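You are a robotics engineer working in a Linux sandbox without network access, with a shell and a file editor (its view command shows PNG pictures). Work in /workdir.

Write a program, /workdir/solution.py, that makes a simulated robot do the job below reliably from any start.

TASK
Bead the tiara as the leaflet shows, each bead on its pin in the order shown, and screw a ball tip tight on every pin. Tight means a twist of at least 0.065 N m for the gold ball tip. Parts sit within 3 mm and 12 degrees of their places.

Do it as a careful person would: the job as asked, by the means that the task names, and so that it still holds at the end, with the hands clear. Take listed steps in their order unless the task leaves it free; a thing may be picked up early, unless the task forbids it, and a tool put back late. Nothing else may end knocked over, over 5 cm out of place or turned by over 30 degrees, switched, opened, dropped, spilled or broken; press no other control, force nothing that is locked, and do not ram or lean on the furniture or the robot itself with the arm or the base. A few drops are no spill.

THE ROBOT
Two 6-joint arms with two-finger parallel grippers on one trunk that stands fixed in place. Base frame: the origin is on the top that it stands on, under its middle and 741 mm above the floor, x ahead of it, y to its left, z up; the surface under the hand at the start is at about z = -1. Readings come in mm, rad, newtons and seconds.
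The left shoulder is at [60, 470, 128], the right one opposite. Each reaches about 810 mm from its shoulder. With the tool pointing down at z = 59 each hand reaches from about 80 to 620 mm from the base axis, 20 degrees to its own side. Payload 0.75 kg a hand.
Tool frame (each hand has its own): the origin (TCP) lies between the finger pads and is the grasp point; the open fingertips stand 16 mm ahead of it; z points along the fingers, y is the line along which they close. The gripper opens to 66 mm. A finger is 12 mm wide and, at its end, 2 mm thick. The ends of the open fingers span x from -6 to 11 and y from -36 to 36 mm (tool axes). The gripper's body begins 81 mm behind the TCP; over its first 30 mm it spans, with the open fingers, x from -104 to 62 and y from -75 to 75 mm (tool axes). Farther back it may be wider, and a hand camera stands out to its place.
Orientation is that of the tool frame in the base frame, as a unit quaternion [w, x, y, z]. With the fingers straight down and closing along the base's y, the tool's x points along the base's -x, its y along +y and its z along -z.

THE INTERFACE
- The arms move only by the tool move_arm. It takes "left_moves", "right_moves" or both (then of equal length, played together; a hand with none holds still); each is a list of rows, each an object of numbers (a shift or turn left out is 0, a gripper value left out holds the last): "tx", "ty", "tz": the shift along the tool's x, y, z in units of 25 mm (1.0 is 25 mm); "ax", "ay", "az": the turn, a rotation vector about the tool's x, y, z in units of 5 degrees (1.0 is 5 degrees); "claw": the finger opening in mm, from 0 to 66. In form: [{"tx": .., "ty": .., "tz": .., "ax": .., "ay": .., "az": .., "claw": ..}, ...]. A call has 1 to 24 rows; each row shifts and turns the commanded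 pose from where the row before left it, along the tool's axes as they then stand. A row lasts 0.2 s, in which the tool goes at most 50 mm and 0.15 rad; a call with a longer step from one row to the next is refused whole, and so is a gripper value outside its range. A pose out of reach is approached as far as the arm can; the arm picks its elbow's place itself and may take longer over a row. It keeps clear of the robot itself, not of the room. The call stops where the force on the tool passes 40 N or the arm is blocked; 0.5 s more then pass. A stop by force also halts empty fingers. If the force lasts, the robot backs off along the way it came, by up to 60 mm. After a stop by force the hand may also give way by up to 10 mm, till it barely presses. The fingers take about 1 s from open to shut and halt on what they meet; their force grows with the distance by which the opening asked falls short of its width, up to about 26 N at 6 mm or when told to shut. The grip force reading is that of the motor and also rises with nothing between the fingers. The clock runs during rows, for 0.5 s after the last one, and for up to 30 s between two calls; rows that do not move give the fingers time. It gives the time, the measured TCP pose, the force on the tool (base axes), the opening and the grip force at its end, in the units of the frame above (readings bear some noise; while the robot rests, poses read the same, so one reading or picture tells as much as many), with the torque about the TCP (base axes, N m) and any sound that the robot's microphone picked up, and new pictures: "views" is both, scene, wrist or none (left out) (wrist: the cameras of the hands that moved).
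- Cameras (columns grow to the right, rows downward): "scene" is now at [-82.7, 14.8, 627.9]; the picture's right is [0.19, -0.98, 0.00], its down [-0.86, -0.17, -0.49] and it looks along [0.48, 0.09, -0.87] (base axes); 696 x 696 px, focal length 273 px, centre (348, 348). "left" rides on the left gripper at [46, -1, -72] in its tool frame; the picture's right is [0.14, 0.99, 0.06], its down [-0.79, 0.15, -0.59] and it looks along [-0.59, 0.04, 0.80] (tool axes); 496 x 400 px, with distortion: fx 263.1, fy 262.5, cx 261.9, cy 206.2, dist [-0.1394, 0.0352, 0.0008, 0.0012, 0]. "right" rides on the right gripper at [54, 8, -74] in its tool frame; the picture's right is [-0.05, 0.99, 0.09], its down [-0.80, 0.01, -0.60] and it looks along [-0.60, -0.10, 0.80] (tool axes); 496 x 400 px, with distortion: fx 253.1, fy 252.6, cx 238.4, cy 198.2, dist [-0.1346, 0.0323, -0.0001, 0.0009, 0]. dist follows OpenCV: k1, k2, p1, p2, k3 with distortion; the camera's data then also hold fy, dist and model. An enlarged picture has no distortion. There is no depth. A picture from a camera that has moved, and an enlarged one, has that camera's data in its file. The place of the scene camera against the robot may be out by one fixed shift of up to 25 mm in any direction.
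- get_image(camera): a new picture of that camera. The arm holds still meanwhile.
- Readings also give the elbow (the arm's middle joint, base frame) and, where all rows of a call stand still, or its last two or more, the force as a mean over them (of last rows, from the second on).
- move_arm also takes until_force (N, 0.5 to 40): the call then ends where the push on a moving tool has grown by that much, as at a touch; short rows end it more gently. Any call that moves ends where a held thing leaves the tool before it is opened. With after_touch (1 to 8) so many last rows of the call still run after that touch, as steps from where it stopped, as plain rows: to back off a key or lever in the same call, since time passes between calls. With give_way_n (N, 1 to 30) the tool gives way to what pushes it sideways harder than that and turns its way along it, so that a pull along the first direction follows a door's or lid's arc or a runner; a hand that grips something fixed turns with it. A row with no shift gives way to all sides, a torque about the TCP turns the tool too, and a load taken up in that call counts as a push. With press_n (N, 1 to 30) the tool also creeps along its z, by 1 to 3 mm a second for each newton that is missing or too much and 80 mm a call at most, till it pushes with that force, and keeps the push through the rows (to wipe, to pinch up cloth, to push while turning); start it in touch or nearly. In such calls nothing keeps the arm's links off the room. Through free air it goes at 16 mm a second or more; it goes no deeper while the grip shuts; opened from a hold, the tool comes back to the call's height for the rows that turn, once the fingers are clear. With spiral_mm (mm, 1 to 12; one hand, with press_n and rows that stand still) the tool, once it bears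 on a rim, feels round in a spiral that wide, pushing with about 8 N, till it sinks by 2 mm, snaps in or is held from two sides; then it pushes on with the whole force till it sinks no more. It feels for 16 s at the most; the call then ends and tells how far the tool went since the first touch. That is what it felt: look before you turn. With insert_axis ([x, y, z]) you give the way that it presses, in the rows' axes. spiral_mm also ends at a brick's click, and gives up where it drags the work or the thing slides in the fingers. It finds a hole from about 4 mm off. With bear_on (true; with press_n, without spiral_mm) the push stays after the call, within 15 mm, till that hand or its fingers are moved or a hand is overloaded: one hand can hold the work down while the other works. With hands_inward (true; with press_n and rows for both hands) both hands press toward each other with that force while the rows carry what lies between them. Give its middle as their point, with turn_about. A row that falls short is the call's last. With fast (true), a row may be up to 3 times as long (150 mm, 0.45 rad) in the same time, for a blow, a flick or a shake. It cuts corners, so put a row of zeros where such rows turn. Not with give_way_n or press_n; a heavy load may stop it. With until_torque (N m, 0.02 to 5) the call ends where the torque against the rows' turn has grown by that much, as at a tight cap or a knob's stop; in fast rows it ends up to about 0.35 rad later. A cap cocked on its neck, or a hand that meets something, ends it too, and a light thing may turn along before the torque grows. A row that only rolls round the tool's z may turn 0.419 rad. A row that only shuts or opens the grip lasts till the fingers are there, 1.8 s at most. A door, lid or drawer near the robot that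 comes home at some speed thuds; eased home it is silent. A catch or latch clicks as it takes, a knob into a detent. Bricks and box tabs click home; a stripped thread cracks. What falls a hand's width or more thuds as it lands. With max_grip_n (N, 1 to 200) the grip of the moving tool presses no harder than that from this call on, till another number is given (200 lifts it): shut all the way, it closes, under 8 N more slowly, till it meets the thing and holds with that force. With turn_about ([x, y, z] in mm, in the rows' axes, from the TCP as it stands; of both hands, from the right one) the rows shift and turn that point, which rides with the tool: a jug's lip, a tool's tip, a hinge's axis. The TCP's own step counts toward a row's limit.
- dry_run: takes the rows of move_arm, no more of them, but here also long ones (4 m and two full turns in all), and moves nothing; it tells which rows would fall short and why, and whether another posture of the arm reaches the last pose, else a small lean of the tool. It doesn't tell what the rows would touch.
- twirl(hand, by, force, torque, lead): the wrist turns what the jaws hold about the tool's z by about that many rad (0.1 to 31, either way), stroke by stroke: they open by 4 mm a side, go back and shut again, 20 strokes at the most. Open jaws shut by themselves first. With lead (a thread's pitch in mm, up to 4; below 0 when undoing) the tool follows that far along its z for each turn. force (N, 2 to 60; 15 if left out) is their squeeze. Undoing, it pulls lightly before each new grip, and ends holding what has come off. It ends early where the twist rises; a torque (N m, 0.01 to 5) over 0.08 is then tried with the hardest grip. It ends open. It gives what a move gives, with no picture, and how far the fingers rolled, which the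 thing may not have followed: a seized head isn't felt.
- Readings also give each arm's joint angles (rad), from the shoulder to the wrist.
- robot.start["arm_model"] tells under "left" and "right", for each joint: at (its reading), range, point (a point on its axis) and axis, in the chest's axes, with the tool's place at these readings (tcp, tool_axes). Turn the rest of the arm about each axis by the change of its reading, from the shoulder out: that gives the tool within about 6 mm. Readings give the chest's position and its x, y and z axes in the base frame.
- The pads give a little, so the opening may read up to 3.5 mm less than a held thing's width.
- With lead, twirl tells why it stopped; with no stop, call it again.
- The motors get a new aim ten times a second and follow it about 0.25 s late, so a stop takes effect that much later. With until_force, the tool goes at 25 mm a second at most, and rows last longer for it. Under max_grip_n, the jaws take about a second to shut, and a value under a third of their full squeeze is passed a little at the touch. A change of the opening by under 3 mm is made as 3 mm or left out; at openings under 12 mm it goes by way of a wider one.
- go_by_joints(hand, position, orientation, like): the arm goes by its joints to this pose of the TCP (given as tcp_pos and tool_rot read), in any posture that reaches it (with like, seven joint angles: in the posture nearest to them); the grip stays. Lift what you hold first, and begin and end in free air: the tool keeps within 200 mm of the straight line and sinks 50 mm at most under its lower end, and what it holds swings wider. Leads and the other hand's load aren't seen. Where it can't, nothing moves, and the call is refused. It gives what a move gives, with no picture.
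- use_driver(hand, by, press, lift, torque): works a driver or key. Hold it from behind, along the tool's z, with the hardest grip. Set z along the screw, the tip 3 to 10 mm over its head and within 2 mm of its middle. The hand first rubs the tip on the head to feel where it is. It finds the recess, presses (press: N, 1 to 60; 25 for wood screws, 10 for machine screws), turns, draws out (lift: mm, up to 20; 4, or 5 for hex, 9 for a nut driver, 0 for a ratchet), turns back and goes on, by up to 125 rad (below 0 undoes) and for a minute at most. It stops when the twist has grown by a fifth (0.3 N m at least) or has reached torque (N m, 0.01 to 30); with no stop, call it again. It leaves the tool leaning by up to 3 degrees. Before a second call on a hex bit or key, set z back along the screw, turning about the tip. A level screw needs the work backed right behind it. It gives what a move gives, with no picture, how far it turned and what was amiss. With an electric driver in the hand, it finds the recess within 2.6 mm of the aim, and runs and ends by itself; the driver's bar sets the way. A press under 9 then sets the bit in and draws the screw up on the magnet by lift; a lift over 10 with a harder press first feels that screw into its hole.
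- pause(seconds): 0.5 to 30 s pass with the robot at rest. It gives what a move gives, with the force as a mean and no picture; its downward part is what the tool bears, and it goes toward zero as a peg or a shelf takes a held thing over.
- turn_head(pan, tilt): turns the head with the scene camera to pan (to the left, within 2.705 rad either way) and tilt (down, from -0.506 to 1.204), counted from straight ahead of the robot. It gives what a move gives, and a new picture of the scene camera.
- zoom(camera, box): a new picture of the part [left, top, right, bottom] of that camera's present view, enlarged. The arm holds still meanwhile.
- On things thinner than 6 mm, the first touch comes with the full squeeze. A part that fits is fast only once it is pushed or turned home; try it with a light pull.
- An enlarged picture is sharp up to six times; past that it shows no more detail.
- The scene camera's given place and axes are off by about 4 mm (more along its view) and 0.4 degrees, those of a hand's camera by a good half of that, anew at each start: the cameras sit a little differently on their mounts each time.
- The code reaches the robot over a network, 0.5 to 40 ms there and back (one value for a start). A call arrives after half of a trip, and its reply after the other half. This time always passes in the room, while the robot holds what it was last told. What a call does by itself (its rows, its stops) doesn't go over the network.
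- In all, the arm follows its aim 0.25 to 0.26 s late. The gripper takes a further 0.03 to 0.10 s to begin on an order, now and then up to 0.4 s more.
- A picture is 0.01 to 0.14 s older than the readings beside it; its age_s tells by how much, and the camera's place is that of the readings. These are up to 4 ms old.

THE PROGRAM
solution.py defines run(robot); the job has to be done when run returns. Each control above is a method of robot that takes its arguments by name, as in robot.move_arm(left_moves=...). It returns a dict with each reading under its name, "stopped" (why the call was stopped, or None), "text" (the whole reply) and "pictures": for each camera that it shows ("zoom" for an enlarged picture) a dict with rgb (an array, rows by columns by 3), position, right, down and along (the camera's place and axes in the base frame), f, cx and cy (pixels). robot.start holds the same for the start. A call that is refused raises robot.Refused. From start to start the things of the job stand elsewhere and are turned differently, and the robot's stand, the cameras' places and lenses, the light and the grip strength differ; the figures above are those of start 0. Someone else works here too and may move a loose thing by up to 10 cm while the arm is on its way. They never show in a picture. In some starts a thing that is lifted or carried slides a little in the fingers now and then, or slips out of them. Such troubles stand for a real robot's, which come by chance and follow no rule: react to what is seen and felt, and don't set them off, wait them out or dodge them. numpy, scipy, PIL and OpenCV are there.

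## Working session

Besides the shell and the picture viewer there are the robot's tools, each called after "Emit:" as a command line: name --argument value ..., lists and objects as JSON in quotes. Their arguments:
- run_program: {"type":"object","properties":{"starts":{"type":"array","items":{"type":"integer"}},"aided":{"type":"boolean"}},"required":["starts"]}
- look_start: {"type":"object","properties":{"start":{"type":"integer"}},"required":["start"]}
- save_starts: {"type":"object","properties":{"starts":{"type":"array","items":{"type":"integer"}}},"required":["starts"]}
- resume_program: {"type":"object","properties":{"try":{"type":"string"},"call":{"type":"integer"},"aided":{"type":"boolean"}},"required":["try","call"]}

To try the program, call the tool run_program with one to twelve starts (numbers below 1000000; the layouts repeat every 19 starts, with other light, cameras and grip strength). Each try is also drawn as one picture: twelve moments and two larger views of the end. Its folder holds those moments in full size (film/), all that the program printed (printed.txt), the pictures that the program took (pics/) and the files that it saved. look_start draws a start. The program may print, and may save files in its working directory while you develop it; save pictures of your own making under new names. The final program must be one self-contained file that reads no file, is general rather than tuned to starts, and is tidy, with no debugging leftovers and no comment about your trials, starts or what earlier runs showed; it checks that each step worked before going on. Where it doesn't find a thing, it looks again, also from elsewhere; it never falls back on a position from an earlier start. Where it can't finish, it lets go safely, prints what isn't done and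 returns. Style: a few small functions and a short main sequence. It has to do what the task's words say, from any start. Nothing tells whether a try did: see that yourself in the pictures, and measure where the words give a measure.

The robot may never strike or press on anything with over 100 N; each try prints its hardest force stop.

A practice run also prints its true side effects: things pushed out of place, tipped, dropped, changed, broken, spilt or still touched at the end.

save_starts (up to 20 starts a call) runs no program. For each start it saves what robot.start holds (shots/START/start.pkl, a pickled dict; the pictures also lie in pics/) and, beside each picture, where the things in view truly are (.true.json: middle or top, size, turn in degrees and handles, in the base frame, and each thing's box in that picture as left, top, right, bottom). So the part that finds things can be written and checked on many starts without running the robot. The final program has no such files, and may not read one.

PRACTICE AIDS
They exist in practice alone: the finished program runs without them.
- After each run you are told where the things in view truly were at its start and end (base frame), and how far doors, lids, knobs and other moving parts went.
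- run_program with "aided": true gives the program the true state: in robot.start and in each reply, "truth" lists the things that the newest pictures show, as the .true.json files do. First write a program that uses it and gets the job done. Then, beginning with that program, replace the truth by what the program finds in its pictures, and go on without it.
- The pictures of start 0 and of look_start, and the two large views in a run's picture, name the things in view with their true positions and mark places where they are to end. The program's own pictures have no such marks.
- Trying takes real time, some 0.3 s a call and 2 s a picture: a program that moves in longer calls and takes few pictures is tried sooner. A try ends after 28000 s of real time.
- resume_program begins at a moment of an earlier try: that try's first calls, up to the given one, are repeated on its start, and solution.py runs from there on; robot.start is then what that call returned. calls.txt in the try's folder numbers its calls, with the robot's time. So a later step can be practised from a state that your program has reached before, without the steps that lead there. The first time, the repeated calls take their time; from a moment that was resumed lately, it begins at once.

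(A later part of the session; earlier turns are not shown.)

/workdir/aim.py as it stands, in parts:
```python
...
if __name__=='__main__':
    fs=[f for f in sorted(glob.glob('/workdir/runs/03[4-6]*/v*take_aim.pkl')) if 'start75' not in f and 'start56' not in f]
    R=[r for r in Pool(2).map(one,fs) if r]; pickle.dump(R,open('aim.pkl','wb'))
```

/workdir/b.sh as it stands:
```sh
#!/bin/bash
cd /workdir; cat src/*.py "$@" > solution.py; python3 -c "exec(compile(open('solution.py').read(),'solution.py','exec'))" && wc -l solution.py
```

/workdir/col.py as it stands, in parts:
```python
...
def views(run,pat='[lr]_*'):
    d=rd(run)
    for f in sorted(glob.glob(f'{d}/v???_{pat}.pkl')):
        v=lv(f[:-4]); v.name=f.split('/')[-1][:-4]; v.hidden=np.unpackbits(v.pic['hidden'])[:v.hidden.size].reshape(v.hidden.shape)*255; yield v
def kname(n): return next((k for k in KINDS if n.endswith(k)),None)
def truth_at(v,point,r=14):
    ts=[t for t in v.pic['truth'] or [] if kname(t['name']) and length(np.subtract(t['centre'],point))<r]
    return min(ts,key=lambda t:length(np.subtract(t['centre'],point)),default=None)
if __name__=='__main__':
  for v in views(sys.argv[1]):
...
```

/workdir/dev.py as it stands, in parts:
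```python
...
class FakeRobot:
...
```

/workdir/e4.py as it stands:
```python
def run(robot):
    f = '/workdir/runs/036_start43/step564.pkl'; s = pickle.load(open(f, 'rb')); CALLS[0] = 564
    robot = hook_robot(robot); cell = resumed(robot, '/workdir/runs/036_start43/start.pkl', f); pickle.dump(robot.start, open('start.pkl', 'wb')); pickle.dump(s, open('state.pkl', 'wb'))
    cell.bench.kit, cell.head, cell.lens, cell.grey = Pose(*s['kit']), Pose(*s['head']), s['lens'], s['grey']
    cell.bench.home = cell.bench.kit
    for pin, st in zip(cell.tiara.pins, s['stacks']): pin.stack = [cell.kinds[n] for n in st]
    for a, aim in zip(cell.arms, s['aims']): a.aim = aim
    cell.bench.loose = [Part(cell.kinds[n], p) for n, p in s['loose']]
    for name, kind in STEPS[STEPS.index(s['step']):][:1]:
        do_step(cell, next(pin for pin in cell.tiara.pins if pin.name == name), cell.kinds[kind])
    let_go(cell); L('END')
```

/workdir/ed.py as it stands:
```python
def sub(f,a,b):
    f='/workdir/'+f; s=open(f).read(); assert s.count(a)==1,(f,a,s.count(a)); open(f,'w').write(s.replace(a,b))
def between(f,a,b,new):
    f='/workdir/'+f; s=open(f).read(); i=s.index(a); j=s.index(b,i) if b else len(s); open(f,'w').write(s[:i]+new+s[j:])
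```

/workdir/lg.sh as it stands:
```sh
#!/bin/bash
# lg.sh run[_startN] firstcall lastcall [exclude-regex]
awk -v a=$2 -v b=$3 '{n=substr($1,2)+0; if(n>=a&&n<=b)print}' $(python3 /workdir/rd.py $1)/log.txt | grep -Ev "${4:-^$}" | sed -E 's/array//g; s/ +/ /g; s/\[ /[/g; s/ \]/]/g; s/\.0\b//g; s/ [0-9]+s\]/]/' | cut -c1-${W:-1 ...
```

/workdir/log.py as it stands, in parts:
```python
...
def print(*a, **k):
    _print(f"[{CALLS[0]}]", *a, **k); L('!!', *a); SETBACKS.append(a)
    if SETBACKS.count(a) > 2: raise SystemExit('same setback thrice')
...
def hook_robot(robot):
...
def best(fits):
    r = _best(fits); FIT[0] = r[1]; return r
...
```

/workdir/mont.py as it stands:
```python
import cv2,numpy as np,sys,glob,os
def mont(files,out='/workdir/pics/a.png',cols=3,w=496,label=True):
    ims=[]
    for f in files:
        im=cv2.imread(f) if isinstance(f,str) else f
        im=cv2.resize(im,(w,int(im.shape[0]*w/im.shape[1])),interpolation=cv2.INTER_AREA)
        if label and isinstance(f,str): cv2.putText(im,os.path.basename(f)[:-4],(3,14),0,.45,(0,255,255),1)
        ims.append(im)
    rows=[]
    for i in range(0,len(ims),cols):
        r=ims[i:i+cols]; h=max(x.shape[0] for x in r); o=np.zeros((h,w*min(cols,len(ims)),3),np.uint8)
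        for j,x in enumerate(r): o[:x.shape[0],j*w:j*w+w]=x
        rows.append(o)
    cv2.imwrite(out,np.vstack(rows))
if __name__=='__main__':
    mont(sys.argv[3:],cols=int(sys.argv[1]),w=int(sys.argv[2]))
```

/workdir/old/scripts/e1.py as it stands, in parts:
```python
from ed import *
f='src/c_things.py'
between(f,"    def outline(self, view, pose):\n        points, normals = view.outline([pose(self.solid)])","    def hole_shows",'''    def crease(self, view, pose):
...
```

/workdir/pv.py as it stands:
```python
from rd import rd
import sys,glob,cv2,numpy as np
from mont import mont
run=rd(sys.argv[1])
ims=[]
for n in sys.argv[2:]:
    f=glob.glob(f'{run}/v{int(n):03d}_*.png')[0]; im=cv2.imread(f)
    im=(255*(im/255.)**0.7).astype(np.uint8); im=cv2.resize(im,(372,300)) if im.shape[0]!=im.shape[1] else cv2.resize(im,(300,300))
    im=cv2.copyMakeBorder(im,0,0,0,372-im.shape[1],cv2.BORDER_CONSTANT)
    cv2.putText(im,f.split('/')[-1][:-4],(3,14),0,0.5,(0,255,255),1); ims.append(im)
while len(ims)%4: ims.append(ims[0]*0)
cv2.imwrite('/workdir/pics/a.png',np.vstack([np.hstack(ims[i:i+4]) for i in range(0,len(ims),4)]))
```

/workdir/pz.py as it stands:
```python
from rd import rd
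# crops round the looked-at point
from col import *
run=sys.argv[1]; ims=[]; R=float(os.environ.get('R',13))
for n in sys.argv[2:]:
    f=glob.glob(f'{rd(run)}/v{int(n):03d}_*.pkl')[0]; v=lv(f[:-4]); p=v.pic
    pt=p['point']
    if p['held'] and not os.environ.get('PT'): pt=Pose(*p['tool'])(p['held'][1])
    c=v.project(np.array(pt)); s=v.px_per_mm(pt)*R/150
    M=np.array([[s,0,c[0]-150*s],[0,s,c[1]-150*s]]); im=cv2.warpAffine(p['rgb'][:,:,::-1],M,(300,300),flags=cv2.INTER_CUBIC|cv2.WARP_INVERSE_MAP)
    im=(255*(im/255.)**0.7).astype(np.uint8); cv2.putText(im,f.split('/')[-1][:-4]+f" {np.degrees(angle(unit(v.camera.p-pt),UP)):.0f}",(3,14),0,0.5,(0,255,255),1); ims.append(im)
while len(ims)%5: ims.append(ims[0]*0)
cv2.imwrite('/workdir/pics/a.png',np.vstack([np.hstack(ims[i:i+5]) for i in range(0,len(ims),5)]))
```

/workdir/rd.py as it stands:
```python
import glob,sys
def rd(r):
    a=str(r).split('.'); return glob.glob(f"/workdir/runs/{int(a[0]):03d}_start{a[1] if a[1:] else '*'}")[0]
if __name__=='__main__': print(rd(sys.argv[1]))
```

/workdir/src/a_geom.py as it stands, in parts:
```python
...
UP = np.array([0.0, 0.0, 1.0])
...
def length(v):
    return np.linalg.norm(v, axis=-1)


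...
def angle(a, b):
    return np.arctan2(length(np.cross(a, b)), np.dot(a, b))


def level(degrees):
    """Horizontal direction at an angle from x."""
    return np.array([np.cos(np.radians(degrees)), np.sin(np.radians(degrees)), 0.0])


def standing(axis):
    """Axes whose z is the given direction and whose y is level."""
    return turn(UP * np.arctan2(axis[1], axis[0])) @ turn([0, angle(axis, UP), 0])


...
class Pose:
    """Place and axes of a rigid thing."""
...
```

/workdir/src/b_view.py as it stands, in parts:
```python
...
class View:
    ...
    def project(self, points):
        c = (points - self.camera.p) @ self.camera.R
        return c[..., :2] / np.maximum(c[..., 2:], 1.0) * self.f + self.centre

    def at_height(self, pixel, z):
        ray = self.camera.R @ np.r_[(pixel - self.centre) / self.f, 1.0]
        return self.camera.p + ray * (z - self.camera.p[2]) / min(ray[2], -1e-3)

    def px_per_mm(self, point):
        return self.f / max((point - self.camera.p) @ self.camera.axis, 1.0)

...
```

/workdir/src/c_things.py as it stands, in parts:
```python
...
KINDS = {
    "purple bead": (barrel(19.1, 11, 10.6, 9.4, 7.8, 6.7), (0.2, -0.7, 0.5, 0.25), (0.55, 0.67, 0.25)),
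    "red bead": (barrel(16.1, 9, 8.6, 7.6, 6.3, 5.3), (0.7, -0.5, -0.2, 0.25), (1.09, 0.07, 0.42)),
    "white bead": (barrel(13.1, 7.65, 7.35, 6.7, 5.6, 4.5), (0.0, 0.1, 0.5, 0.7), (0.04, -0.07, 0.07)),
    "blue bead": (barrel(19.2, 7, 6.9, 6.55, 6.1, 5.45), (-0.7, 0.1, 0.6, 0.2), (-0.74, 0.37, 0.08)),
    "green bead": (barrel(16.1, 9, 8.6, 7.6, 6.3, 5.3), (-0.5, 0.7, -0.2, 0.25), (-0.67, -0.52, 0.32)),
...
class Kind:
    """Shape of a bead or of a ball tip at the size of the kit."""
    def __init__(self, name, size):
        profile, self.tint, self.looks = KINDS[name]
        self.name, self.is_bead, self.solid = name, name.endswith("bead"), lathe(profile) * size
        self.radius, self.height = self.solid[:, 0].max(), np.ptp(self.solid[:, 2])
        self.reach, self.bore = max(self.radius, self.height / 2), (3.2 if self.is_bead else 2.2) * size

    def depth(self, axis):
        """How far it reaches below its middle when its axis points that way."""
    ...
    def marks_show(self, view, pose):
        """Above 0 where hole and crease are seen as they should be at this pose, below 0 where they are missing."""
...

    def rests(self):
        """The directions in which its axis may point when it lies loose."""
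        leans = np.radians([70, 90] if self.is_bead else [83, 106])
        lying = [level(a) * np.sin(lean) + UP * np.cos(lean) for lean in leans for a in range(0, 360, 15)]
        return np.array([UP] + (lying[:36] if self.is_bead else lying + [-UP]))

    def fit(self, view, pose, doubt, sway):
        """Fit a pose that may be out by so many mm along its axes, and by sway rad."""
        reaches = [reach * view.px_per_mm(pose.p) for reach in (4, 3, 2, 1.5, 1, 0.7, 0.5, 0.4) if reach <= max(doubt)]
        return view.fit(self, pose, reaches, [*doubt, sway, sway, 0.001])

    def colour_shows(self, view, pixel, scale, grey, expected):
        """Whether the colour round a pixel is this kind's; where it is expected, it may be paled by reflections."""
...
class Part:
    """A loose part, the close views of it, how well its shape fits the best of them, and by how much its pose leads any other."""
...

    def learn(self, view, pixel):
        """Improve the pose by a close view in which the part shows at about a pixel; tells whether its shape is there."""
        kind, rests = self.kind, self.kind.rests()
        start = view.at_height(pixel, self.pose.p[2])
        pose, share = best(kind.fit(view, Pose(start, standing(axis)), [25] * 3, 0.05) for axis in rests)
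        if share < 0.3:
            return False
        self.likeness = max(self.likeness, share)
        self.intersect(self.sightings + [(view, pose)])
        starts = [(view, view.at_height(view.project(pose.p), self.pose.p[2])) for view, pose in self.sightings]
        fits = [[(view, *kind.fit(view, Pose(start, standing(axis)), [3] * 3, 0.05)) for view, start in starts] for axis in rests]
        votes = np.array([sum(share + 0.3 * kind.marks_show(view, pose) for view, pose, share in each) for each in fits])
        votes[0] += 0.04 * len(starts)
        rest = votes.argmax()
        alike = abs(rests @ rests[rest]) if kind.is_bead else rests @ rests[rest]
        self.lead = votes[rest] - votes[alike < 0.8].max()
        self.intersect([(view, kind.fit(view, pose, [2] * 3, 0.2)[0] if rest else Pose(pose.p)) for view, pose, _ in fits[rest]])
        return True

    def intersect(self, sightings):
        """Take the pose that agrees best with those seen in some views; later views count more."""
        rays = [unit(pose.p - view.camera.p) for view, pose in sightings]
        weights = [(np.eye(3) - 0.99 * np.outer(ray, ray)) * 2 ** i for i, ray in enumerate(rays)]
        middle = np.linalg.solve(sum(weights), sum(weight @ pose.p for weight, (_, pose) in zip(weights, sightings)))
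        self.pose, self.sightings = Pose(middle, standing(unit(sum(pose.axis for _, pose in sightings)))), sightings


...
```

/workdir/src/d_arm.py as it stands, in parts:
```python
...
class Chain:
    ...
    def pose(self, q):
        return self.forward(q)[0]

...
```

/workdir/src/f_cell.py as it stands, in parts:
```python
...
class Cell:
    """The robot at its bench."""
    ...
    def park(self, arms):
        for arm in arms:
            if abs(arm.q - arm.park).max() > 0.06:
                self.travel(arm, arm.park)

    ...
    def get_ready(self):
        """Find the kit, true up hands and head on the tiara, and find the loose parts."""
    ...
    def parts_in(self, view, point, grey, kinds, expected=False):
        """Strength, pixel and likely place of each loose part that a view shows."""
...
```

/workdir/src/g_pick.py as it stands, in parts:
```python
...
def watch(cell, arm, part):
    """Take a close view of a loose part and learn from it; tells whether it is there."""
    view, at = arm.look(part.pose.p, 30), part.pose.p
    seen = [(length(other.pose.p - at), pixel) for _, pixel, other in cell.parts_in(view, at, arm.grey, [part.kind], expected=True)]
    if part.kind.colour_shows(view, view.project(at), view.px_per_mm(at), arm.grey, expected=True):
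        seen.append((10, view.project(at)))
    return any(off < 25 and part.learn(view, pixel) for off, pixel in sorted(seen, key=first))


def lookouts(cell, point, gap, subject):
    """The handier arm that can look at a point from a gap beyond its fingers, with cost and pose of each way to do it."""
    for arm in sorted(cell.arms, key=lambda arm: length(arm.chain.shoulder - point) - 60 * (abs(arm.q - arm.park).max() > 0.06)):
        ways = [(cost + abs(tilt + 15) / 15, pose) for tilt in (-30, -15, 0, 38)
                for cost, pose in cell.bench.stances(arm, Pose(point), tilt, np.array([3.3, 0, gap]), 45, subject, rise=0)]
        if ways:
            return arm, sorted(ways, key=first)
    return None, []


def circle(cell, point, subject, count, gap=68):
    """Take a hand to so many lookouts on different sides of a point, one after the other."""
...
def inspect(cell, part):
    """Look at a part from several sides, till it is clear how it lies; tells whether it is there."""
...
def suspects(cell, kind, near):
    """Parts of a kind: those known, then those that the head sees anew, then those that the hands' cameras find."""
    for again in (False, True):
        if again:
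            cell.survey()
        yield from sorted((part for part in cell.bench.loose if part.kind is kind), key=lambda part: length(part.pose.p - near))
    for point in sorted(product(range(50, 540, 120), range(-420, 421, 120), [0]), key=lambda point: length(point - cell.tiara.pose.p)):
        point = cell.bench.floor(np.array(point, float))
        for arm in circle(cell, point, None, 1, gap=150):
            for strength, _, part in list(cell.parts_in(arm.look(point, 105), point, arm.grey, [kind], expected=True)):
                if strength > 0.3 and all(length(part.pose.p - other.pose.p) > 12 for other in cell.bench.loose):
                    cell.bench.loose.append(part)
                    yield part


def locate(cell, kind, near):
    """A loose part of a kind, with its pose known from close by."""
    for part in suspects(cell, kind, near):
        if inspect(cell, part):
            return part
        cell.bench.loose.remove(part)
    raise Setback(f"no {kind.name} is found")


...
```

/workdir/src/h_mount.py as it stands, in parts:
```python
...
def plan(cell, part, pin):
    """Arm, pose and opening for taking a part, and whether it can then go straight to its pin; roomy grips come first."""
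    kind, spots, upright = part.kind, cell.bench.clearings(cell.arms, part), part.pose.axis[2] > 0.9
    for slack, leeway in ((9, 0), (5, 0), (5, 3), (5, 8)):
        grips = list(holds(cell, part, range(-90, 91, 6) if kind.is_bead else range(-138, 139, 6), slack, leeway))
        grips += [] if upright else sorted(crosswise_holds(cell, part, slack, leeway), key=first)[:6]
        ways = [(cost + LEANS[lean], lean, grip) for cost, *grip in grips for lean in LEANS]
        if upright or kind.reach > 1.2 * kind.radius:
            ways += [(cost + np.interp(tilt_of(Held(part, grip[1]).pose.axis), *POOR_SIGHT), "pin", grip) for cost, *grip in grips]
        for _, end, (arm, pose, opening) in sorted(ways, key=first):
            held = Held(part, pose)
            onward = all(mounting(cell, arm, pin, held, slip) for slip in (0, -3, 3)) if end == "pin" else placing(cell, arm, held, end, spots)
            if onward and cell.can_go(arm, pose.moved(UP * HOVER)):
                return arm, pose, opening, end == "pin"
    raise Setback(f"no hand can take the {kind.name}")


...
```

View /workdir/pics/a.png

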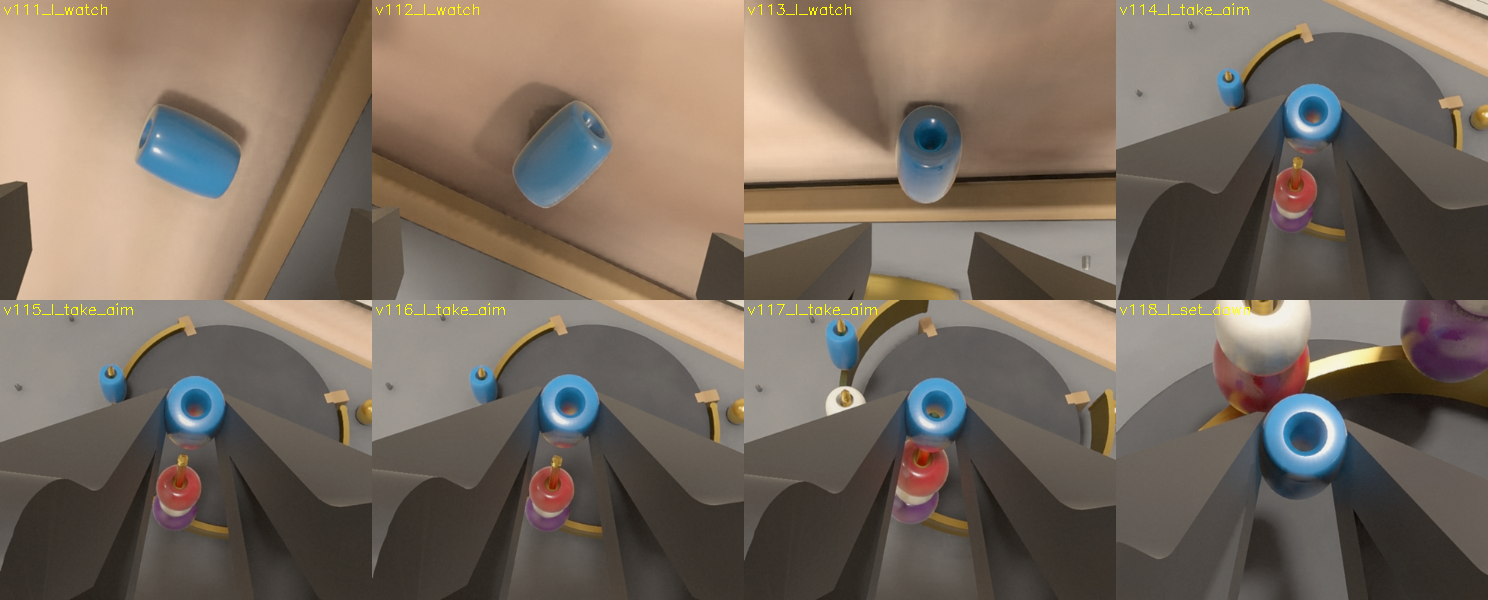

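```bash
cd /workdir && python3 - <<'E'
import re,glob,collections
C=collections.defaultdict(collections.Counter)
for f in sorted(glob.glob('runs/03[3-9]*/log.txt')):
    if '036_start43' in f: continue
    last=None
    for l in open(f):
        m=re.search(r'learn (\S+) +\S+ .* lean (\d+) az (-?\d+) .*tilt (\d+) yaw (-?\d+)',l)
        if m: last=m
        if ' take True' in l and last:
            k=last[1]; t=int(last[4]); e=int(last[2])
            if k!='ball': t=min(t,180-t); e=min(e,180-e)
            if t>2 or e>2: C[k][t,e]+=1
for k,c in C.items():
    d=collections.defaultdict(list)
    for (t,e),n in sorted(c.items()): d[t]+=[e]*n
    print(k,dict(d))
E
for x in "39.51 225 243" "39.64 205 223" "39.93 101 119" "39.64 309 340" "39.64 845 862"; do echo "== $x"; W=130 ./lg.sh $x 'survey|learn'; done
```

```text
ball {83: [83, 84, 84, 85, 85, 85, 85, 85, 86, 86], 84: [83, 83, 84, 85, 85, 85, 85, 85, 85, 86], 106: [108, 108, 109]}
blue {90: [73, 75, 75, 75, 75, 76, 77, 85, 87, 87, 87, 87, 87, 87, 87, 87, 88, 88, 88, 88, 88, 88, 88, 88, 88, 88, 88, 88, 88, 88, 88, 89, 89, 89, 89, 89, 89, 89, 89, 89, 89, 89, 89, 89, 89, 89, 89, 89, 89, 89, 89, 89, 89, 89, 89, 89, 89, 89, 89, 89, 89, 89, 89, 89, 89, 89, 89, 89, 89, 89, 89, 89, 89, 89, 89, 89, 89, 89, 89, 89, 89, 89, 89, 89, 89, 89, 89, 89, 89, 89, 90, 90, 90, 90, 90, 90, 90, 90, 90, 90, 90, 90, 90, 90, 90, 90, 90, 90, 90, 90]}
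purp {69: [70, 71, 71, 71]}
red {70: [73]}
whit {90: [89, 90]}
== 39.51 225 243
[225 v60] enter 0 misses [-0.5 -0.3 -0.] [-0.5 -0.6 -1.2] [-0.5 0.1 -0.2] F [0.4, -0.6, 1.5]
[227 v60] slide True [-0.5 -0. -0.2] [-0.9 0.4 0.2] F [0.4, 0.1, 1.6]
[229 v61] top None 0.57 true[5.8 0.8 -5.5] tilt 180 yaw -24
[229 v61] !! blue bead for the right outer pin: the blue bead is not seen on the right outer pin
[240 v69] top (([-2. , -0.8, 0.]), 'in tool', ([2.4, -4.9, 68.6])) 0.69 true[5.8 0.8 -5.5] tilt 180 yaw -24
[241 v70] top (([-2. , -0.8, 0.]), 'in tool', ([2.4, -4.9, 68.6])) 0.69 true[5.8 0.8 -5.5] tilt 180 yaw -24
[241 v70] STEP white bead right inner
== 39.64 205 223
[205 v56] enter 0 misses [-0.7 -0.3 -1.7] [-0.5 0.4 -0.9] [-0.5 0.2 0.4] F [1, -1.5, 2]
[207 v56] slide True [-0.4 0.2 -0.2] [-0.1 -0. -0.6] F [0.8, -2.3, 0.8]
[209 v57] top None 0.57 true[2.8 -0. 0.4] tilt 180 yaw 53
[209 v57] !! blue bead for the right outer pin: the blue bead is not seen on the right outer pin
[220 v65] top (([-0.7, 0. , 0.]), 'in tool', ([-3.8, -1.4, 63.1])) 0.58 true[2.8 -0. 0.4] tilt 180 yaw 53
[221 v66] top (([-0.7, -0.3, 0.]), 'in tool', ([-3.5, -1.6, 63.])) 0.58 true[2.8 -0. 0.4] tilt 180 yaw 53
[221 v66] STEP white bead right inner
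== 39.93 101 119
[101 v35] enter 0 misses [0.3 0.3 0.4] [0.8 0.4 1.4] [0.6 -0.2 -1.5] F [1, -0.9, 0.1]
[103 v35] slide True [0.4 -0. -2.3] [0.7 -0.3 0.1] F [0.4, -0.5, 3.1]
[105 v36] top None 0.43 true[-2.3 1. -1.8] tilt 180 yaw 52
[105 v36] !! blue bead for the left outer pin: the blue bead is not seen on the left outer pin
[116 v44] top (([-0.8, -0.8, 0.]), 'in tool', ([0.1, -2.7, 67.5])) 0.66 true[-2.3 1. -1.8] tilt 180 yaw 52
[117 v45] top (([-0.8, -0.9, 0.]), 'in tool', ([0.1, -2.7, 67.5])) 0.66 true[-2.3 1. -1.8] tilt 180 yaw 52
[117 v45] STEP red bead left inner
== 39.64 309 340
[311 v96] take True (([8.3, -0. , 17.1]), 11.8, 28.6)
[313 v97] held 0.46 [8.3 -0. 17.1] moved [0. 0. 0.] lean 1 az -157 true[4. 1.6 11.8] tilt 43 yaw -83
[313 v97] tiara 0.57 moved [-0. -0.8 0.] -0.5 true[2.6 0.4 -0.3] tilt 0 yaw -88
[318 v97] enter 0 misses [0.4 -0.6 -1.2] [0.4 -0.8 0.2] [0.5 0.1 0.4] F [-0.3, -0.6, 2.3]
[320 v97] slide True [0.3 0.4 0.8] [0.4 0.5 5.2] F [-0.4, 2, 15.2]
[322 v98] top None 0.55 None
[322 v98] !! white bead for the left inner pin: the white bead is not seen on the left inner pin
[333 v106] top None 0.48 None
[335 v107] top None 0.47 None
== 39.64 845 862
[849 v211] plan right tilt 0 phi 0 open 22 direct 
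[855 v212] take True (([2.2, -0. , 9.5]), 11.8, 28.5)
[857 v213] held 1.08 [1.7 -0.1 9.7] moved [-0.5 -0.1 0.2] lean 0 az 112 true[2.9 1.5 0.3] tilt 1 yaw 31
[857 v213] !! ball tip for the centre pin: the centre pin is not where it was
[859 v214] held 1.20 [1.6 -0.1 9.8] moved [-0.1 0. 0.] lean 1 az -90 true[4.3 1.2 0.] tilt 1 yaw 1
```

```bash
cd /workdir && W=130 ./lg.sh 39.64 298 311;  python3 pv.py 39.64 93 94 95 96 97 98 213 57
```

```text
[299 v92] NO FIT 0.28
[299 v92] learn whit 0.74 [327. 272.5 -3.5] lean 0 az 0 lead 0.09 true[-6. -0.5 10.5] tilt 0 yaw 10
[301 v93] learn whit 0.35 [326.8 273.3 -5.1] lean 0 az 0 lead 0.05 true[-5.8 -1.3 12.1] tilt 0 yaw 10
[301 v93] plan left tilt 6 phi 6 open 23 direct 
[303 v94] learn whit 0.41 [324.1 273.4 -5.6] lean 90 az 30 lead 0.06 true[-3.1 -1.4 12.6] tilt 0 yaw 10
[303 v94] take False False
[303 v94] plan left tilt 0 phi -90 open 20 stage CROSS
[305 v95] learn whit 0.69 [323.6 272.8 -5.9] lean 0 az 0 lead 0.20 true[-2.6 -0.8 12.9] tilt 0 yaw 10
[305 v95] take False False
[305 v95] plan left tilt 6 phi 6 open 19 direct 
[307 v96] learn whit 0.68 [322.8 273.1 -5.7] lean 0 az 0 lead 0.32 true[-1.8 -1.1 12.7] tilt 0 yaw 10
[311 v96] take True (([8.3, -0. , 17.1]), 11.8, 28.6)
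```

View /workdir/pics/a.png

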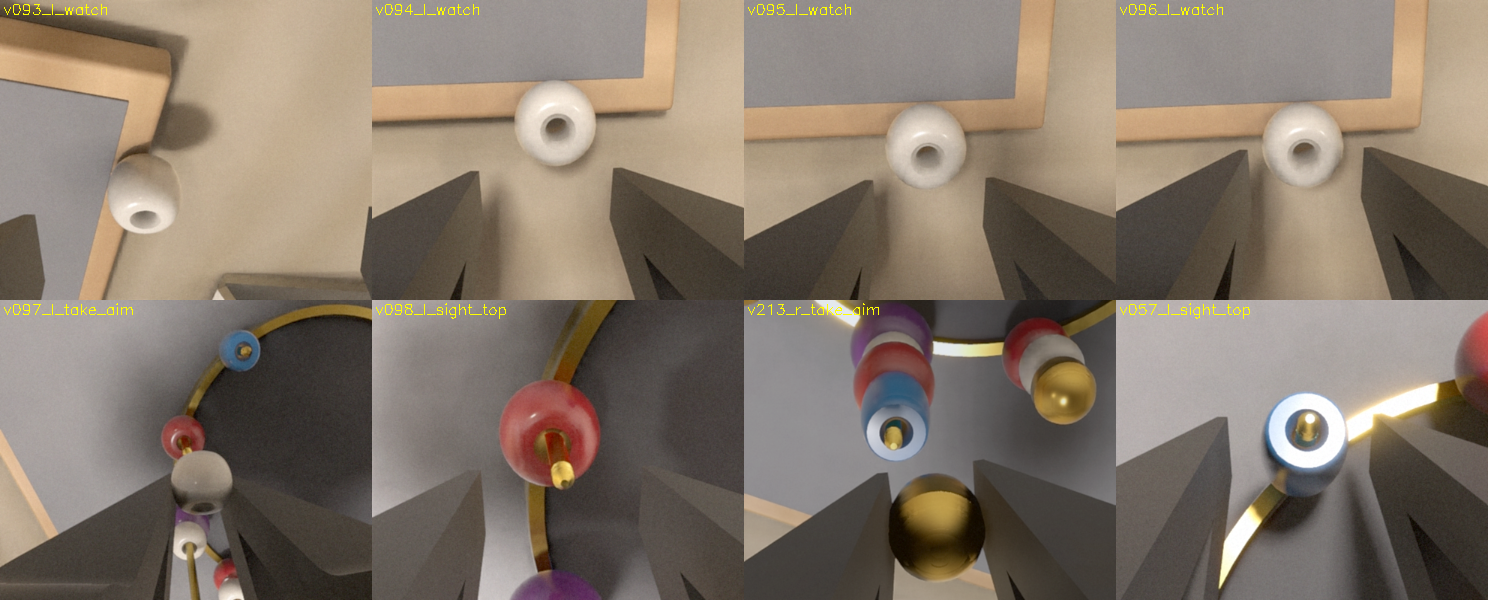

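```bash
cd /workdir && cat > e3.py <<'E'


def run(robot):
    pickle.dump(robot.start, open('start.pkl', 'wb')); cell = Cell(hook_robot(robot)); cell.get_ready()
    for part in [p for p in cell.bench.loose if p.kind.name == 'yellow bead']:
        part.kind = cell.kinds['ball tip']
        for arm in circle(cell, part.pose.p, part, 4):
            watch(cell, arm, part)
    cell.park(cell.arms)
E
./b.sh dbg.py log.py e3.py
```

```text
1604 solution.py
```

Emit:
run_program --starts '[58,64,57,47]' --aided true

```text
start 58: the program ran to its end; ended at 202 s after 80 calls; force stops 0; side effects: none; picture: runs/040_start58/film.png
truly, at the start (base frame, mm): large purple bead middle [165.0, -76.0, 0.0], turned 35.0 degrees; white bead middle [201.0, 278.0, 8.0], turned 62.0 degrees; red bead middle [339.0, -224.0, -1.0], turned 33.0 degrees; long blue bead middle [336.0, 237.0, 8.0], turned 61.0 degrees; red bead middle [174.0, 24.0, -1.0], turned 167.0 degrees; white bead middle [361.0, 179.0, 8.0], turned 135.0 degrees; red bead middle [373.0, -147.0, 9.0], turned 104.0 degrees; white bead middle [264.0, 381.0, -3.0], turned -177.0 degrees; long blue bead middle [191.0, 216.0, 8.0], turned -5.0 degrees; long blue bead middle [220.0, -70.0, 8.0], turned -90.0 degrees; gold ball tip middle [247.0, 236.0, 9.0], turned -25.0 degrees; gold ball tip middle [190.0, -215.0, -3.0], turned -40.0 degrees; gold ball tip middle [148.0, 207.0, -2.0], turned 13.0 degrees; gold ball tip middle [426.0, 33.0, -2.0], turned 114.0 degrees; gold ball tip middle [224.0, 73.0, 9.0], turned -95.0 degrees; yellow bead middle [302.0, -126.0, 8.0], turned -84.0 degrees
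truly, at the end (base frame, mm): large purple bead middle [165.0, -76.0, 0.0], turned 35.0 degrees; white bead middle [201.0, 278.0, 8.0], turned 62.0 degrees; red bead middle [339.0, -224.0, -1.0], turned 33.0 degrees; long blue bead middle [336.0, 237.0, 8.0], turned 61.0 degrees; red bead middle [174.0, 24.0, -1.0], turned 167.0 degrees; white bead middle [361.0, 179.0, 8.0], turned 135.0 degrees; red bead middle [373.0, -147.0, 9.0], turned 104.0 degrees; white bead middle [264.0, 381.0, -3.0], turned -177.0 degrees; long blue bead middle [191.0, 216.0, 8.0], turned -5.0 degrees; long blue bead middle [220.0, -70.0, 8.0], turned -90.0 degrees; gold ball tip middle [247.0, 236.0, 9.0], turned -25.0 degrees; gold ball tip middle [190.0, -215.0, -3.0], turned -40.0 degrees; gold ball tip middle [148.0, 207.0, -2.0], turned 13.0 degrees; gold ball tip middle [426.0, 33.0, -2.0], turned 114.0 degrees; gold ball tip middle [224.0, 73.0, 9.0], turned -95.0 degrees; green bead middle [195.0, 316.0, 9.0], turned -84.0 degrees

start 64: the program ran to its end; ended at 166 s after 66 calls; force stops 0; side effects: none; picture: runs/040_start64/film.png
truly, at the start (base frame, mm): large purple bead middle [182.0, 174.0, 10.0], turned -50.0 degrees; white bead middle [304.0, 219.0, 7.0], turned 25.0 degrees; red bead middle [86.0, 156.0, -2.0], turned 174.0 degrees; long blue bead middle [123.0, -19.0, 7.0], turned -68.0 degrees; red bead middle [305.0, -222.0, 8.0], turned 36.0 degrees; white bead middle [16.0, 97.0, -3.0], turned 42.0 degrees; red bead middle [81.0, -124.0, -2.0], turned -100.0 degrees; white bead middle [321.0, 272.0, 7.0], turned 10.0 degrees; long blue bead middle [335.0, 134.0, -3.0], turned 68.0 degrees; long blue bead middle [285.0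, 245.0, 7.0], turned -31.0 degrees; gold ball tip middle [322.0, -90.0, 8.0], turned -22.0 degrees; gold ball tip middle [169.0, -262.0, -2.0], turned -89.0 degrees; gold ball tip middle [254.0, -243.0, -2.0], turned 115.0 degrees; gold ball tip middle [288.0, 178.0, 8.0], turned 75.0 degrees; tiara leaflet middle [465.0, 18.0, 123.0], turned -86.0 degrees; tiara band middle [222.0, 33.0, 43.0], turned -89.0 degrees
truly, at the end (base frame, mm): large purple bead middle [182.0, 174.0, 10.0], turned -50.0 degrees; white bead middle [304.0, 219.0, 7.0], turned 25.0 degrees; red bead middle [86.0, 156.0, -2.0], turned 174.0 degrees; long blue bead middle [123.0, -19.0, 7.0], turned -68.0 degrees; red bead middle [305.0, -222.0, 8.0], turned 36.0 degrees; white bead middle [16.0, 97.0, -3.0], turned 42.0 degrees; red bead middle [81.0, -124.0, -2.0], turned -100.0 degrees; white bead middle [321.0, 272.0, 7.0], turned 10.0 degrees; long blue bead middle [335.0, 134.0, -3.0], turned 68.0 degrees; long blue bead middle [285.0, 245.0, 7.0], turned -31.0 degrees; gold ball tip middle [169.0, -262.0, -2.0], turned -89.0 degrees; gold ball tip middle [254.0, -243.0, -2.0], turned 115.0 degrees; gold ball tip middle [288.0, 178.0, 8.0], turned 75.0 degrees; green bead middle [140.0, 251.0, 8.0], turned -89.0 degrees; yellow bead middle [204.0, -186.0, 7.0], turned -89.0 degrees; tiara band middle [222.0, 33.0, 43.0], turned -89.0 degrees

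start 57: the program ran to its end; ended at 171 s after 67 calls; force stops 0; side effects: none; picture: runs/040_start57/film.png
truly, at the start (base frame, mm): large purple bead middle [419.0, -142.0, 20.0], turned -102.0 degrees; white bead middle [57.0, 62.0, 6.0], turned 97.0 degrees; red bead middle [259.0, -202.0, 18.0], turned -107.0 degrees; long blue bead middle [401.0, 284.0, 17.0], turned -77.0 degrees; red bead middle [230.0, 42.0, 18.0], turned -126.0 degrees; white bead middle [327.0, 133.0, 17.0], turned -171.0 degrees; red bead middle [298.0, -212.0, 18.0], turned -147.0 degrees; white bead middle [205.0, 304.0, 17.0], turned -139.0 degrees; long blue bead middle [207.0, -105.0, 5.0], turned -49.0 degrees; long blue bead middle [182.0, 106.0, 6.0], turned -7.0 degrees; gold ball tip middle [304.0, -175.0, 18.0], turned -179.0 degrees; gold ball tip middle [466.0, -72.0, 18.0], turned 76.0 degrees; gold ball tip middle [417.0, -26.0, 18.0], turned -106.0 degrees; gold ball tip middle [463.0, -128.0, 18.0], turned 53.0 degrees; gold ball tip middle [432.0, 249.0, 18.0], turned -116.0 degrees; tiara band middle [342.0, 43.0, 56.0], turned -84.0 degrees
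truly, at the end (base frame, mm): large purple bead middle [419.0, -142.0, 20.0], turned -102.0 degrees; white bead middle [57.0, 62.0, 6.0], turned 97.0 degrees; red bead middle [259.0, -202.0, 18.0], turned -107.0 degrees; long blue bead middle [401.0, 284.0, 17.0], turned -77.0 degrees; red bead middle [230.0, 42.0, 18.0], turned -126.0 degrees; white bead middle [327.0, 133.0, 17.0], turned -171.0 degrees; red bead middle [298.0, -212.0, 18.0], turned -147.0 degrees; white bead middle [205.0, 304.0, 17.0], turned -139.0 degrees; long blue bead middle [207.0, -105.0, 5.0], turned -49.0 degrees; long blue bead middle [182.0, 106.0, 6.0], turned -7.0 degrees; gold ball tip middle [304.0, -175.0, 18.0], turned -179.0 degrees; gold ball tip middle [417.0, -26.0, 18.0], turned -106.0 degrees; gold ball tip middle [463.0, -128.0, 18.0], turned 53.0 degrees; gold ball tip middle [432.0, 249.0, 18.0], turned -116.0 degrees; green bead middle [234.0, 272.0, 18.0], turned -84.0 degrees; yellow bead middle [341.0, -196.0, 17.0], turned -84.0 degrees

start 47: the program ran to its end; ended at 152 s after 65 calls; force stops 0; side effects: none; picture: runs/040_start47/film.png
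truly, at the start (base frame, mm): large purple bead middle [158.0, -33.0, 15.0], turned 158.0 degrees; white bead middle [342.0, 71.0, 12.0], turned -37.0 degrees; red bead middle [344.0, -186.0, 13.0], turned -175.0 degrees; long blue bead middle [144.0, -167.0, 12.0], turned 173.0 degrees; red bead middle [275.0, 46.0, 13.0], turned -91.0 degrees; white bead middle [365.0, -122.0, 12.0], turned 41.0 degrees; red bead middle [273.0, -321.0, 13.0], turned -84.0 degrees; white bead middle [308.0, 37.0, 12.0], turned -63.0 degrees; long blue bead middle [336.0, -307.0, 12.0], turned 124.0 degrees; long blue bead middle [395.0, 81.0, 12.0], turned -154.0 degrees; gold ball tip middle [280.0, -163.0, 13.0], turned 28.0 degrees; gold ball tip middle [298.0, -261.0, 13.0], turned -137.0 degrees; gold ball tip middle [197.0, -37.0, 13.0], turned 10.0 degrees; gold ball tip middle [319.0, 88.0, 13.0], turned -127.0 degrees; gold ball tip middle [136.0, 143.0, 2.0], turned -62.0 degrees; tiara band middle [278.0, -67.0, 52.0], turned -93.0 degrees
truly, at the end (base frame, mm): large purple bead middle [158.0, -33.0, 15.0], turned 158.0 degrees; white bead middle [342.0, 71.0, 12.0], turned -37.0 degrees; red bead middle [344.0, -186.0, 13.0], turned -175.0 degrees; long blue bead middle [144.0, -167.0, 12.0], turned 173.0 degrees; red bead middle [275.0, 46.0, 13.0], turned -91.0 degrees; white bead middle [365.0, -122.0, 12.0], turned 41.0 degrees; red bead middle [273.0, -321.0, 13.0], turned -84.0 degrees; white bead middle [308.0, 37.0, 12.0], turned -63.0 degrees; long blue bead middle [336.0, -307.0, 12.0], turned 124.0 degrees; long blue bead middle [395.0, 81.0, 12.0], turned -154.0 degrees; gold ball tip middle [280.0, -163.0, 13.0], turned 28.0 degrees; gold ball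 tip middle [298.0, -261.0, 13.0], turned -137.0 degrees; gold ball tip middle [197.0, -37.0, 13.0], turned 10.0 degrees; gold ball tip middle [319.0, 88.0, 13.0], turned -127.0 degrees; gold ball tip middle [136.0, 143.0, 2.0], turned -62.0 degrees; yellow bead middle [241.0, -307.0, 12.0], turned -93.0 degrees
```

```bash
cd /workdir && ./b.sh dbg.py log.py; for s in 58 64 57 47; do ./lg.sh 40.$s 0 200 'survey|calib' | cut -c1-90; done; python3 pz.py 40.58 26 27 28 30 31; cp pics/a.png pics/b.png;  python3 pz.py 40.64 26 27 28 29 29; cp pics/a.png pics/c.png; python3 -c "
import cv2,numpy as np
cv2.imwrite('pics/a.png',np.vstack([cv2.imread('pics/%s.png'%n) for n in 'bc']))"
```

```text
1595 solution.py
[59 v26] learn ball 0.61 [298.1 -128.7 14.2] lean 174 az 47 lead 0.22 None
[61 v27] learn ball 0.52 [300.3 -125. 8.] lean 177 az 3 lead 0.13 None
[64 v28] learn ball 0.61 [300.6 -125. 7.4] lean 178 az 72 lead 0.22 None
[67 v29] learn ball 0.60 [300.7 -125.1 7.4] lean 178 az 78 lead 0.09 None
[70 v30] learn ball 0.63 [188.6 -213.9 -1.7] lean 105 az 62 lead 0.07 true[1.4 -1.1 -1.3] 
[72 v31] learn ball 0.67 [188.6 -213.9 -1.8] lean 85 az 65 lead 0.33 true[1.4 -1.1 -1.2] t
[75 v32] learn ball 0.65 [188.7 -213.9 -1.8] lean 85 az 65 lead 0.53 true[1.3 -1.1 -1.2] t
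[78 v33] learn ball 0.65 [188.8 -214. -1.8] lean 84 az 64 lead 0.81 true[1.2 -1. -1.2] til
[56 v24] learn ball 0.55 [198.7 -192.2 14.3] lean 173 az 42 lead 0.16 None
[58 v25] learn ball 0.63 [202. -187.5 6.2] lean 178 az 16 lead 0.04 None
[61 v26] learn ball 0.52 [201.9 -187.4 6.2] lean 177 az -17 lead 0.09 None
[64 v27] learn ball 0.64 [202.1 -187.3 5.8] lean 178 az -11 lead 0.12 None
[58 v24] learn ball 0.54 [337.1 -199.4 20.7] lean 173 az 46 lead 0.04 None
[60 v25] learn ball 0.54 [338.5 -197.2 16.2] lean 177 az -3 lead 0.07 None
[63 v26] learn ball 0.60 [339.4 -197.5 14.6] lean 178 az -6 lead 0.47 None
[66 v27] learn ball 0.59 [338.9 -197.3 15.1] lean 179 az 36 lead 0.58 None
[55 v24] learn ball 0.62 [240.3 -309.7 18.2] lean 0 az 0 lead 0.08 None
[57 v25] learn ball 0.66 [243.2 -309.2 12.9] lean 175 az -14 lead 0.12 None
[60 v26] learn ball 0.54 [243.1 -308.9 11.7] lean 179 az -19 lead 0.22 None
[63 v27] learn ball 0.65 [243.1 -308.5 12.1] lean 177 az -38 lead 0.38 NoneTraceback (most recent call last):
  File "/workdir/pz.py", line 6, in <module>
    f=glob.glob(f'{rd(run)}/v{int(n):03d}_*.pkl')[0]; v=lv(f[:-4]); p=v.pic
      ~~~~~~~~~~~~~~~~~~~~~~~~~~~~~~~~~~~~~~~~~~~^^^
IndexError: list index out of range
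```

View /workdir/pics/a.png

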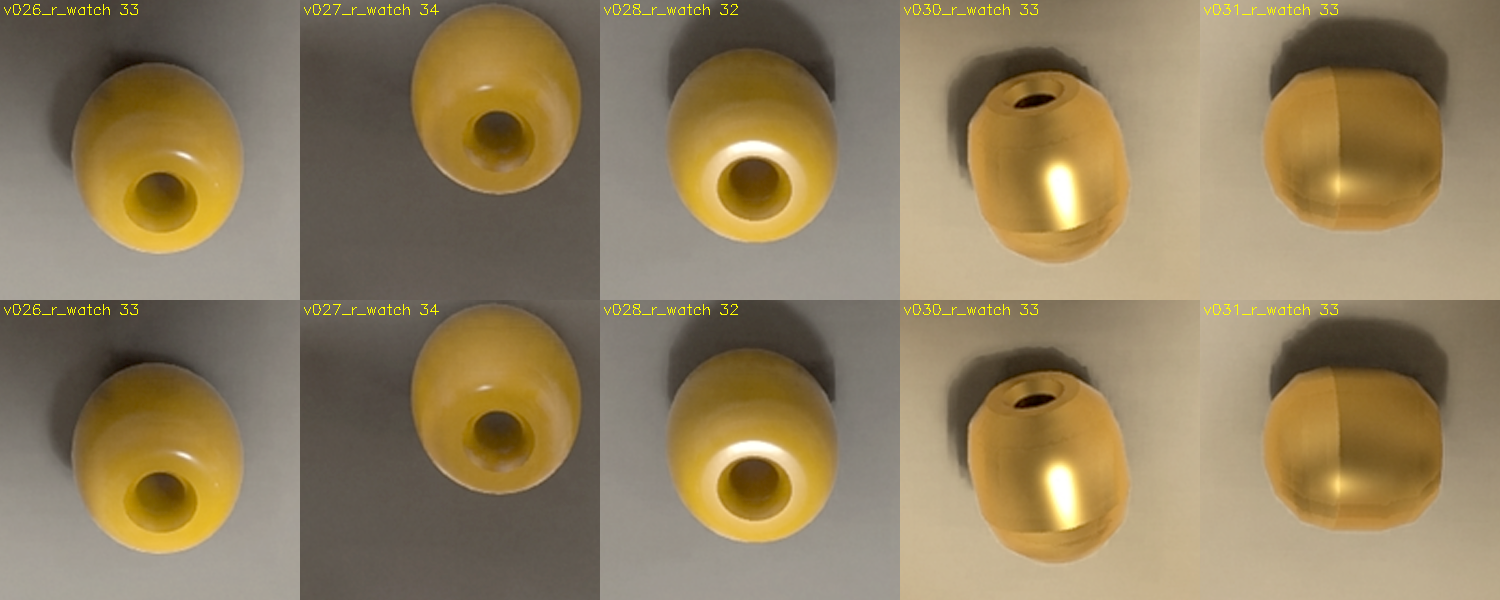

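```bash
cd /workdir && python3 - <<'E'
from ed import *
between('src/c_things.py','    def rests(self):','    def fit(self, view, pose, doubt, sway)','''    def rests(self):
        """The directions in which its axis may point when it lies loose."""
        lying = [level(a) * np.sin(lean) + UP * np.cos(lean) for lean in np.radians([70, 90] if self.is_bead else [83, 106]) for a in range(0, 360, 15)]
        return np.array([UP] + (lying[24:36] if self.is_long else lying[:36] if self.is_bead else lying + [-UP]))

''')
sub('src/c_things.py',"""(3.2 if self.is_bead else 2.2) * size
""","""(3.2 if self.is_bead else 2.2) * size
        self.is_long = self.reach > 1.2 * self.radius
""")
sub('src/h_mount.py',"if upright or kind.reach > 1.2 * kind.radius:","if upright or kind.is_long:")
between('src/c_things.py','    def learn(self','    def intersect(','''    def learn(self, view, pixels):
        """Improve the pose by a close view in which the part shows at about one of the pixels; tells whether its shape is there."""
        kind, rests, at = self.kind, self.kind.rests(), self.pose.p
        starts = [view.at_height(pixel, at[2]) for pixel in pixels]
        found = [best(kind.fit(view, Pose(start, standing(axis)), [25] * 3, 0.05) for axis in rests) for start in starts]
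        pose, share = max(found, key=lambda fit: fit[1] - length(view.at_height(view.project(fit[0].p), at[2]) - at) / 70, default=(None, 0))
        if share < 0.3:
            return False
        self.likeness = max(self.likeness, share)
        self.intersect(self.sightings + [(view, pose)])
        fits, votes = self.poll(kind)
        rest = votes.argmax()
        alike = abs(rests @ rests[rest]) if kind.is_bead else rests @ rests[rest]
        self.lead = votes[rest] - votes[alike < 0.8].max()
        self.intersect([(view, kind.fit(view, pose, [2] * 3, 0.2)[0] if rest else Pose(pose.p)) for view, pose, _ in fits[rest]])
        return True

    def poll(self, kind):
        """Fit a kind to all views, lying each way that it can; gives the fits and the votes for each way."""
        starts = [(view, view.at_height(view.project(pose.p), self.pose.p[2])) for view, pose in self.sightings]
        fits = [[(view, *kind.fit(view, Pose(start, standing(axis)), [3] * 3, 0.05)) for view, start in starts] for axis in kind.rests()]
        votes = np.array([sum(share + 0.3 * kind.marks_show(view, pose) for view, pose, share in each) for each in fits])
        votes[0] += 0.04 * len(starts)
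        return fits, votes

''')
between('src/g_pick.py','    seen = [(length(other.pose.p - at), pixel)','def lookouts','''    pixels = [pixel for _, pixel, other in cell.parts_in(view, at, arm.grey, [part.kind], expected=True) if length(other.pose.p - at) < 25]
    if part.kind.colour_shows(view, view.project(at), view.px_per_mm(at), arm.grey, expected=True):
        pixels.append(view.project(at))
    return part.learn(view, pixels)


''')
sub('src/g_pick.py','''    """Parts of a kind: those known, then those that the head sees anew, then those that the hands' cameras find."""''','''    """Parts of a kind: those known, those that the head sees anew, their look-alikes, then those that the hands' cameras find."""''')
sub('src/g_pick.py','''    for point in sorted(product(range(50, 540''','''    for part in [part for part in cell.bench.loose if part.kind.tint == kind.tint]:
        part.kind = kind
        yield part
    for point in sorted(product(range(50, 540''')
sub('src/g_pick.py','''        if inspect(cell, part):
            return part
        cell.bench.loose.remove(part)
''','''        if not inspect(cell, part):
            cell.bench.loose.remove(part)
            continue
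        part.kind = max((alike for alike in cell.kinds.values() if alike.tint == kind.tint), key=lambda alike: part.poll(alike)[1].max())
        if part.kind is kind:
            return part
''')
E
cat > rp2.py <<'E'
# replay inspections of many runs through the present code, report only the bad ones
from col import *
from multiprocessing import Pool
def one(d):
    run=os.path.basename(d).replace('_start','.').lstrip('0'); c=Cell(FakeRobot(d+'/start.pkl')); part=None; out=[]; prev=-9
    for v in views(run,'[lr]_watch'):
        p=v.pic; n=int(v.name[1:4])
        T=p['tiara']; c.tiara.pose=c.bench.kit=c.bench.home=Pose(T[0],T[1]); c.tiara.size=T[2]; K={n:Kind(n,T[2]) for n in KINDS}
        for pin,s in zip(c.tiara.pins,T[3]): pin.stack=[K[n] for n in s]
        arm=c.arms[p['side']=='right']; arm.grey=p['grey']; arm.look=lambda *a:v
        t=truth_at(v,p['point'],18)
        if not t: continue
        name=kname(t['name']); name='ball tip' if name=='yellow bead' else name
        if n!=prev+1 or part.kind.name!=name or length(part.pose.p-p['point'])>25: part=Part(K[name],p['point'])
        prev=n; ok=watch(c,arm,part); lean=np.degrees(angle(part.pose.axis,UP)); tt=t.get('tilt') or 0
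        if part.kind.is_bead: lean,tt=min(lean,180-lean),min(tt,180-tt)
        m=part.poll(part.kind)[1].max()-part.poll(K['yellow bead'])[1].max() if name=='ball tip' and len(part.sightings)==2 and ok else None
        out.append(dict(run=run,n=n,kind=kname(t['name']),ok=ok,k=len(part.sightings),lean=lean,tt=tt,err=np.subtract(t['centre'],part.pose.p),lead=part.lead,like=part.likeness,m=m))
    return out
if __name__=='__main__':
    ds=[d for g in sys.argv[1:] for d in sorted(glob.glob('/workdir/runs/'+g+'*')) if '036_start43' not in d]
    R=Pool(2).map(one,ds,1); pickle.dump(R,open('rp2.pkl','wb'))
    for rs in R:
        if not rs: continue
        z=np.median([r['err'][2] for r in rs])
        for r in rs:
            if not r['ok'] or r['k']>1 and r['kind']!='yellow bead' and (abs(r['lean']-r['tt'])>8 or abs(r['err'][2]-z)>4): print(r['run'],r['n'],r['kind'],r['ok'],r['k'],round(r['lean']),r['tt'],round(r['err'][2]-z,1),f"lead {r['lead']:.2f} like {r['like']:.2f}")
    A=[r for rs in R for r in rs]; print(len(A))
    for k in ('ball tip','yellow bead'): print(k,np.sort([r['m'] for r in A if r['kind']==k and r['m'] is not None])[:12])
E
time timeout 570 python3 rp2.py 039 040
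```

```text
39.58 175 blue bead False 0 0 0 8.8 lead 0.00 like 0.00
39.58 176 blue bead False 0 0 0 8.8 lead 0.00 like 0.00
39.58 179 blue bead False 0 0 0 8.8 lead 0.00 like 0.00
39.58 180 blue bead False 0 0 0 8.8 lead 0.00 like 0.00
39.58 238 red bead False 0 0 0 6.2 lead 0.00 like 0.00
39.58 239 red bead False 0 0 0 6.2 lead 0.00 like 0.00
39.58 243 blue bead False 0 0 0 8.8 lead 0.00 like 0.00
39.58 244 blue bead False 0 0 0 8.8 lead 0.00 like 0.00
39.58 245 blue bead False 0 0 0 8.8 lead 0.00 like 0.00
39.58 246 blue bead False 0 0 0 8.8 lead 0.00 like 0.00
39.58 247 blue bead False 0 0 0 8.8 lead 0.00 like 0.00
39.58 308 red bead False 0 0 0 5.8 lead 0.00 like 0.00
39.58 309 red bead False 0 0 0 5.8 lead 0.00 like 0.00
39.58 313 blue bead False 0 0 0 8.8 lead 0.00 like 0.00
39.58 314 blue bead False 0 0 0 8.8 lead 0.00 like 0.00
39.58 315 blue bead False 0 0 0 8.8 lead 0.00 like 0.00
39.58 316 blue bead False 0 0 0 8.8 lead 0.00 like 0.00
39.64 94 white bead True 2 87 0 13.1 lead 0.04 like 0.81
39.64 95 white bead True 3 0 0 13.5 lead 0.22 like 0.81
39.64 96 white bead True 4 0 0 13.0 lead 0.28 like 0.81
710
ball tip [0.13 0.19 0.3  0.35 0.4  0.41 0.57 0.62 0.68 0.7  0.79 0.84]
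yellow bead [-0.97 -0.89 -0.6  -0.37]
real	6m37.713s
user	12m43.403s
sys	0m0.869s
```

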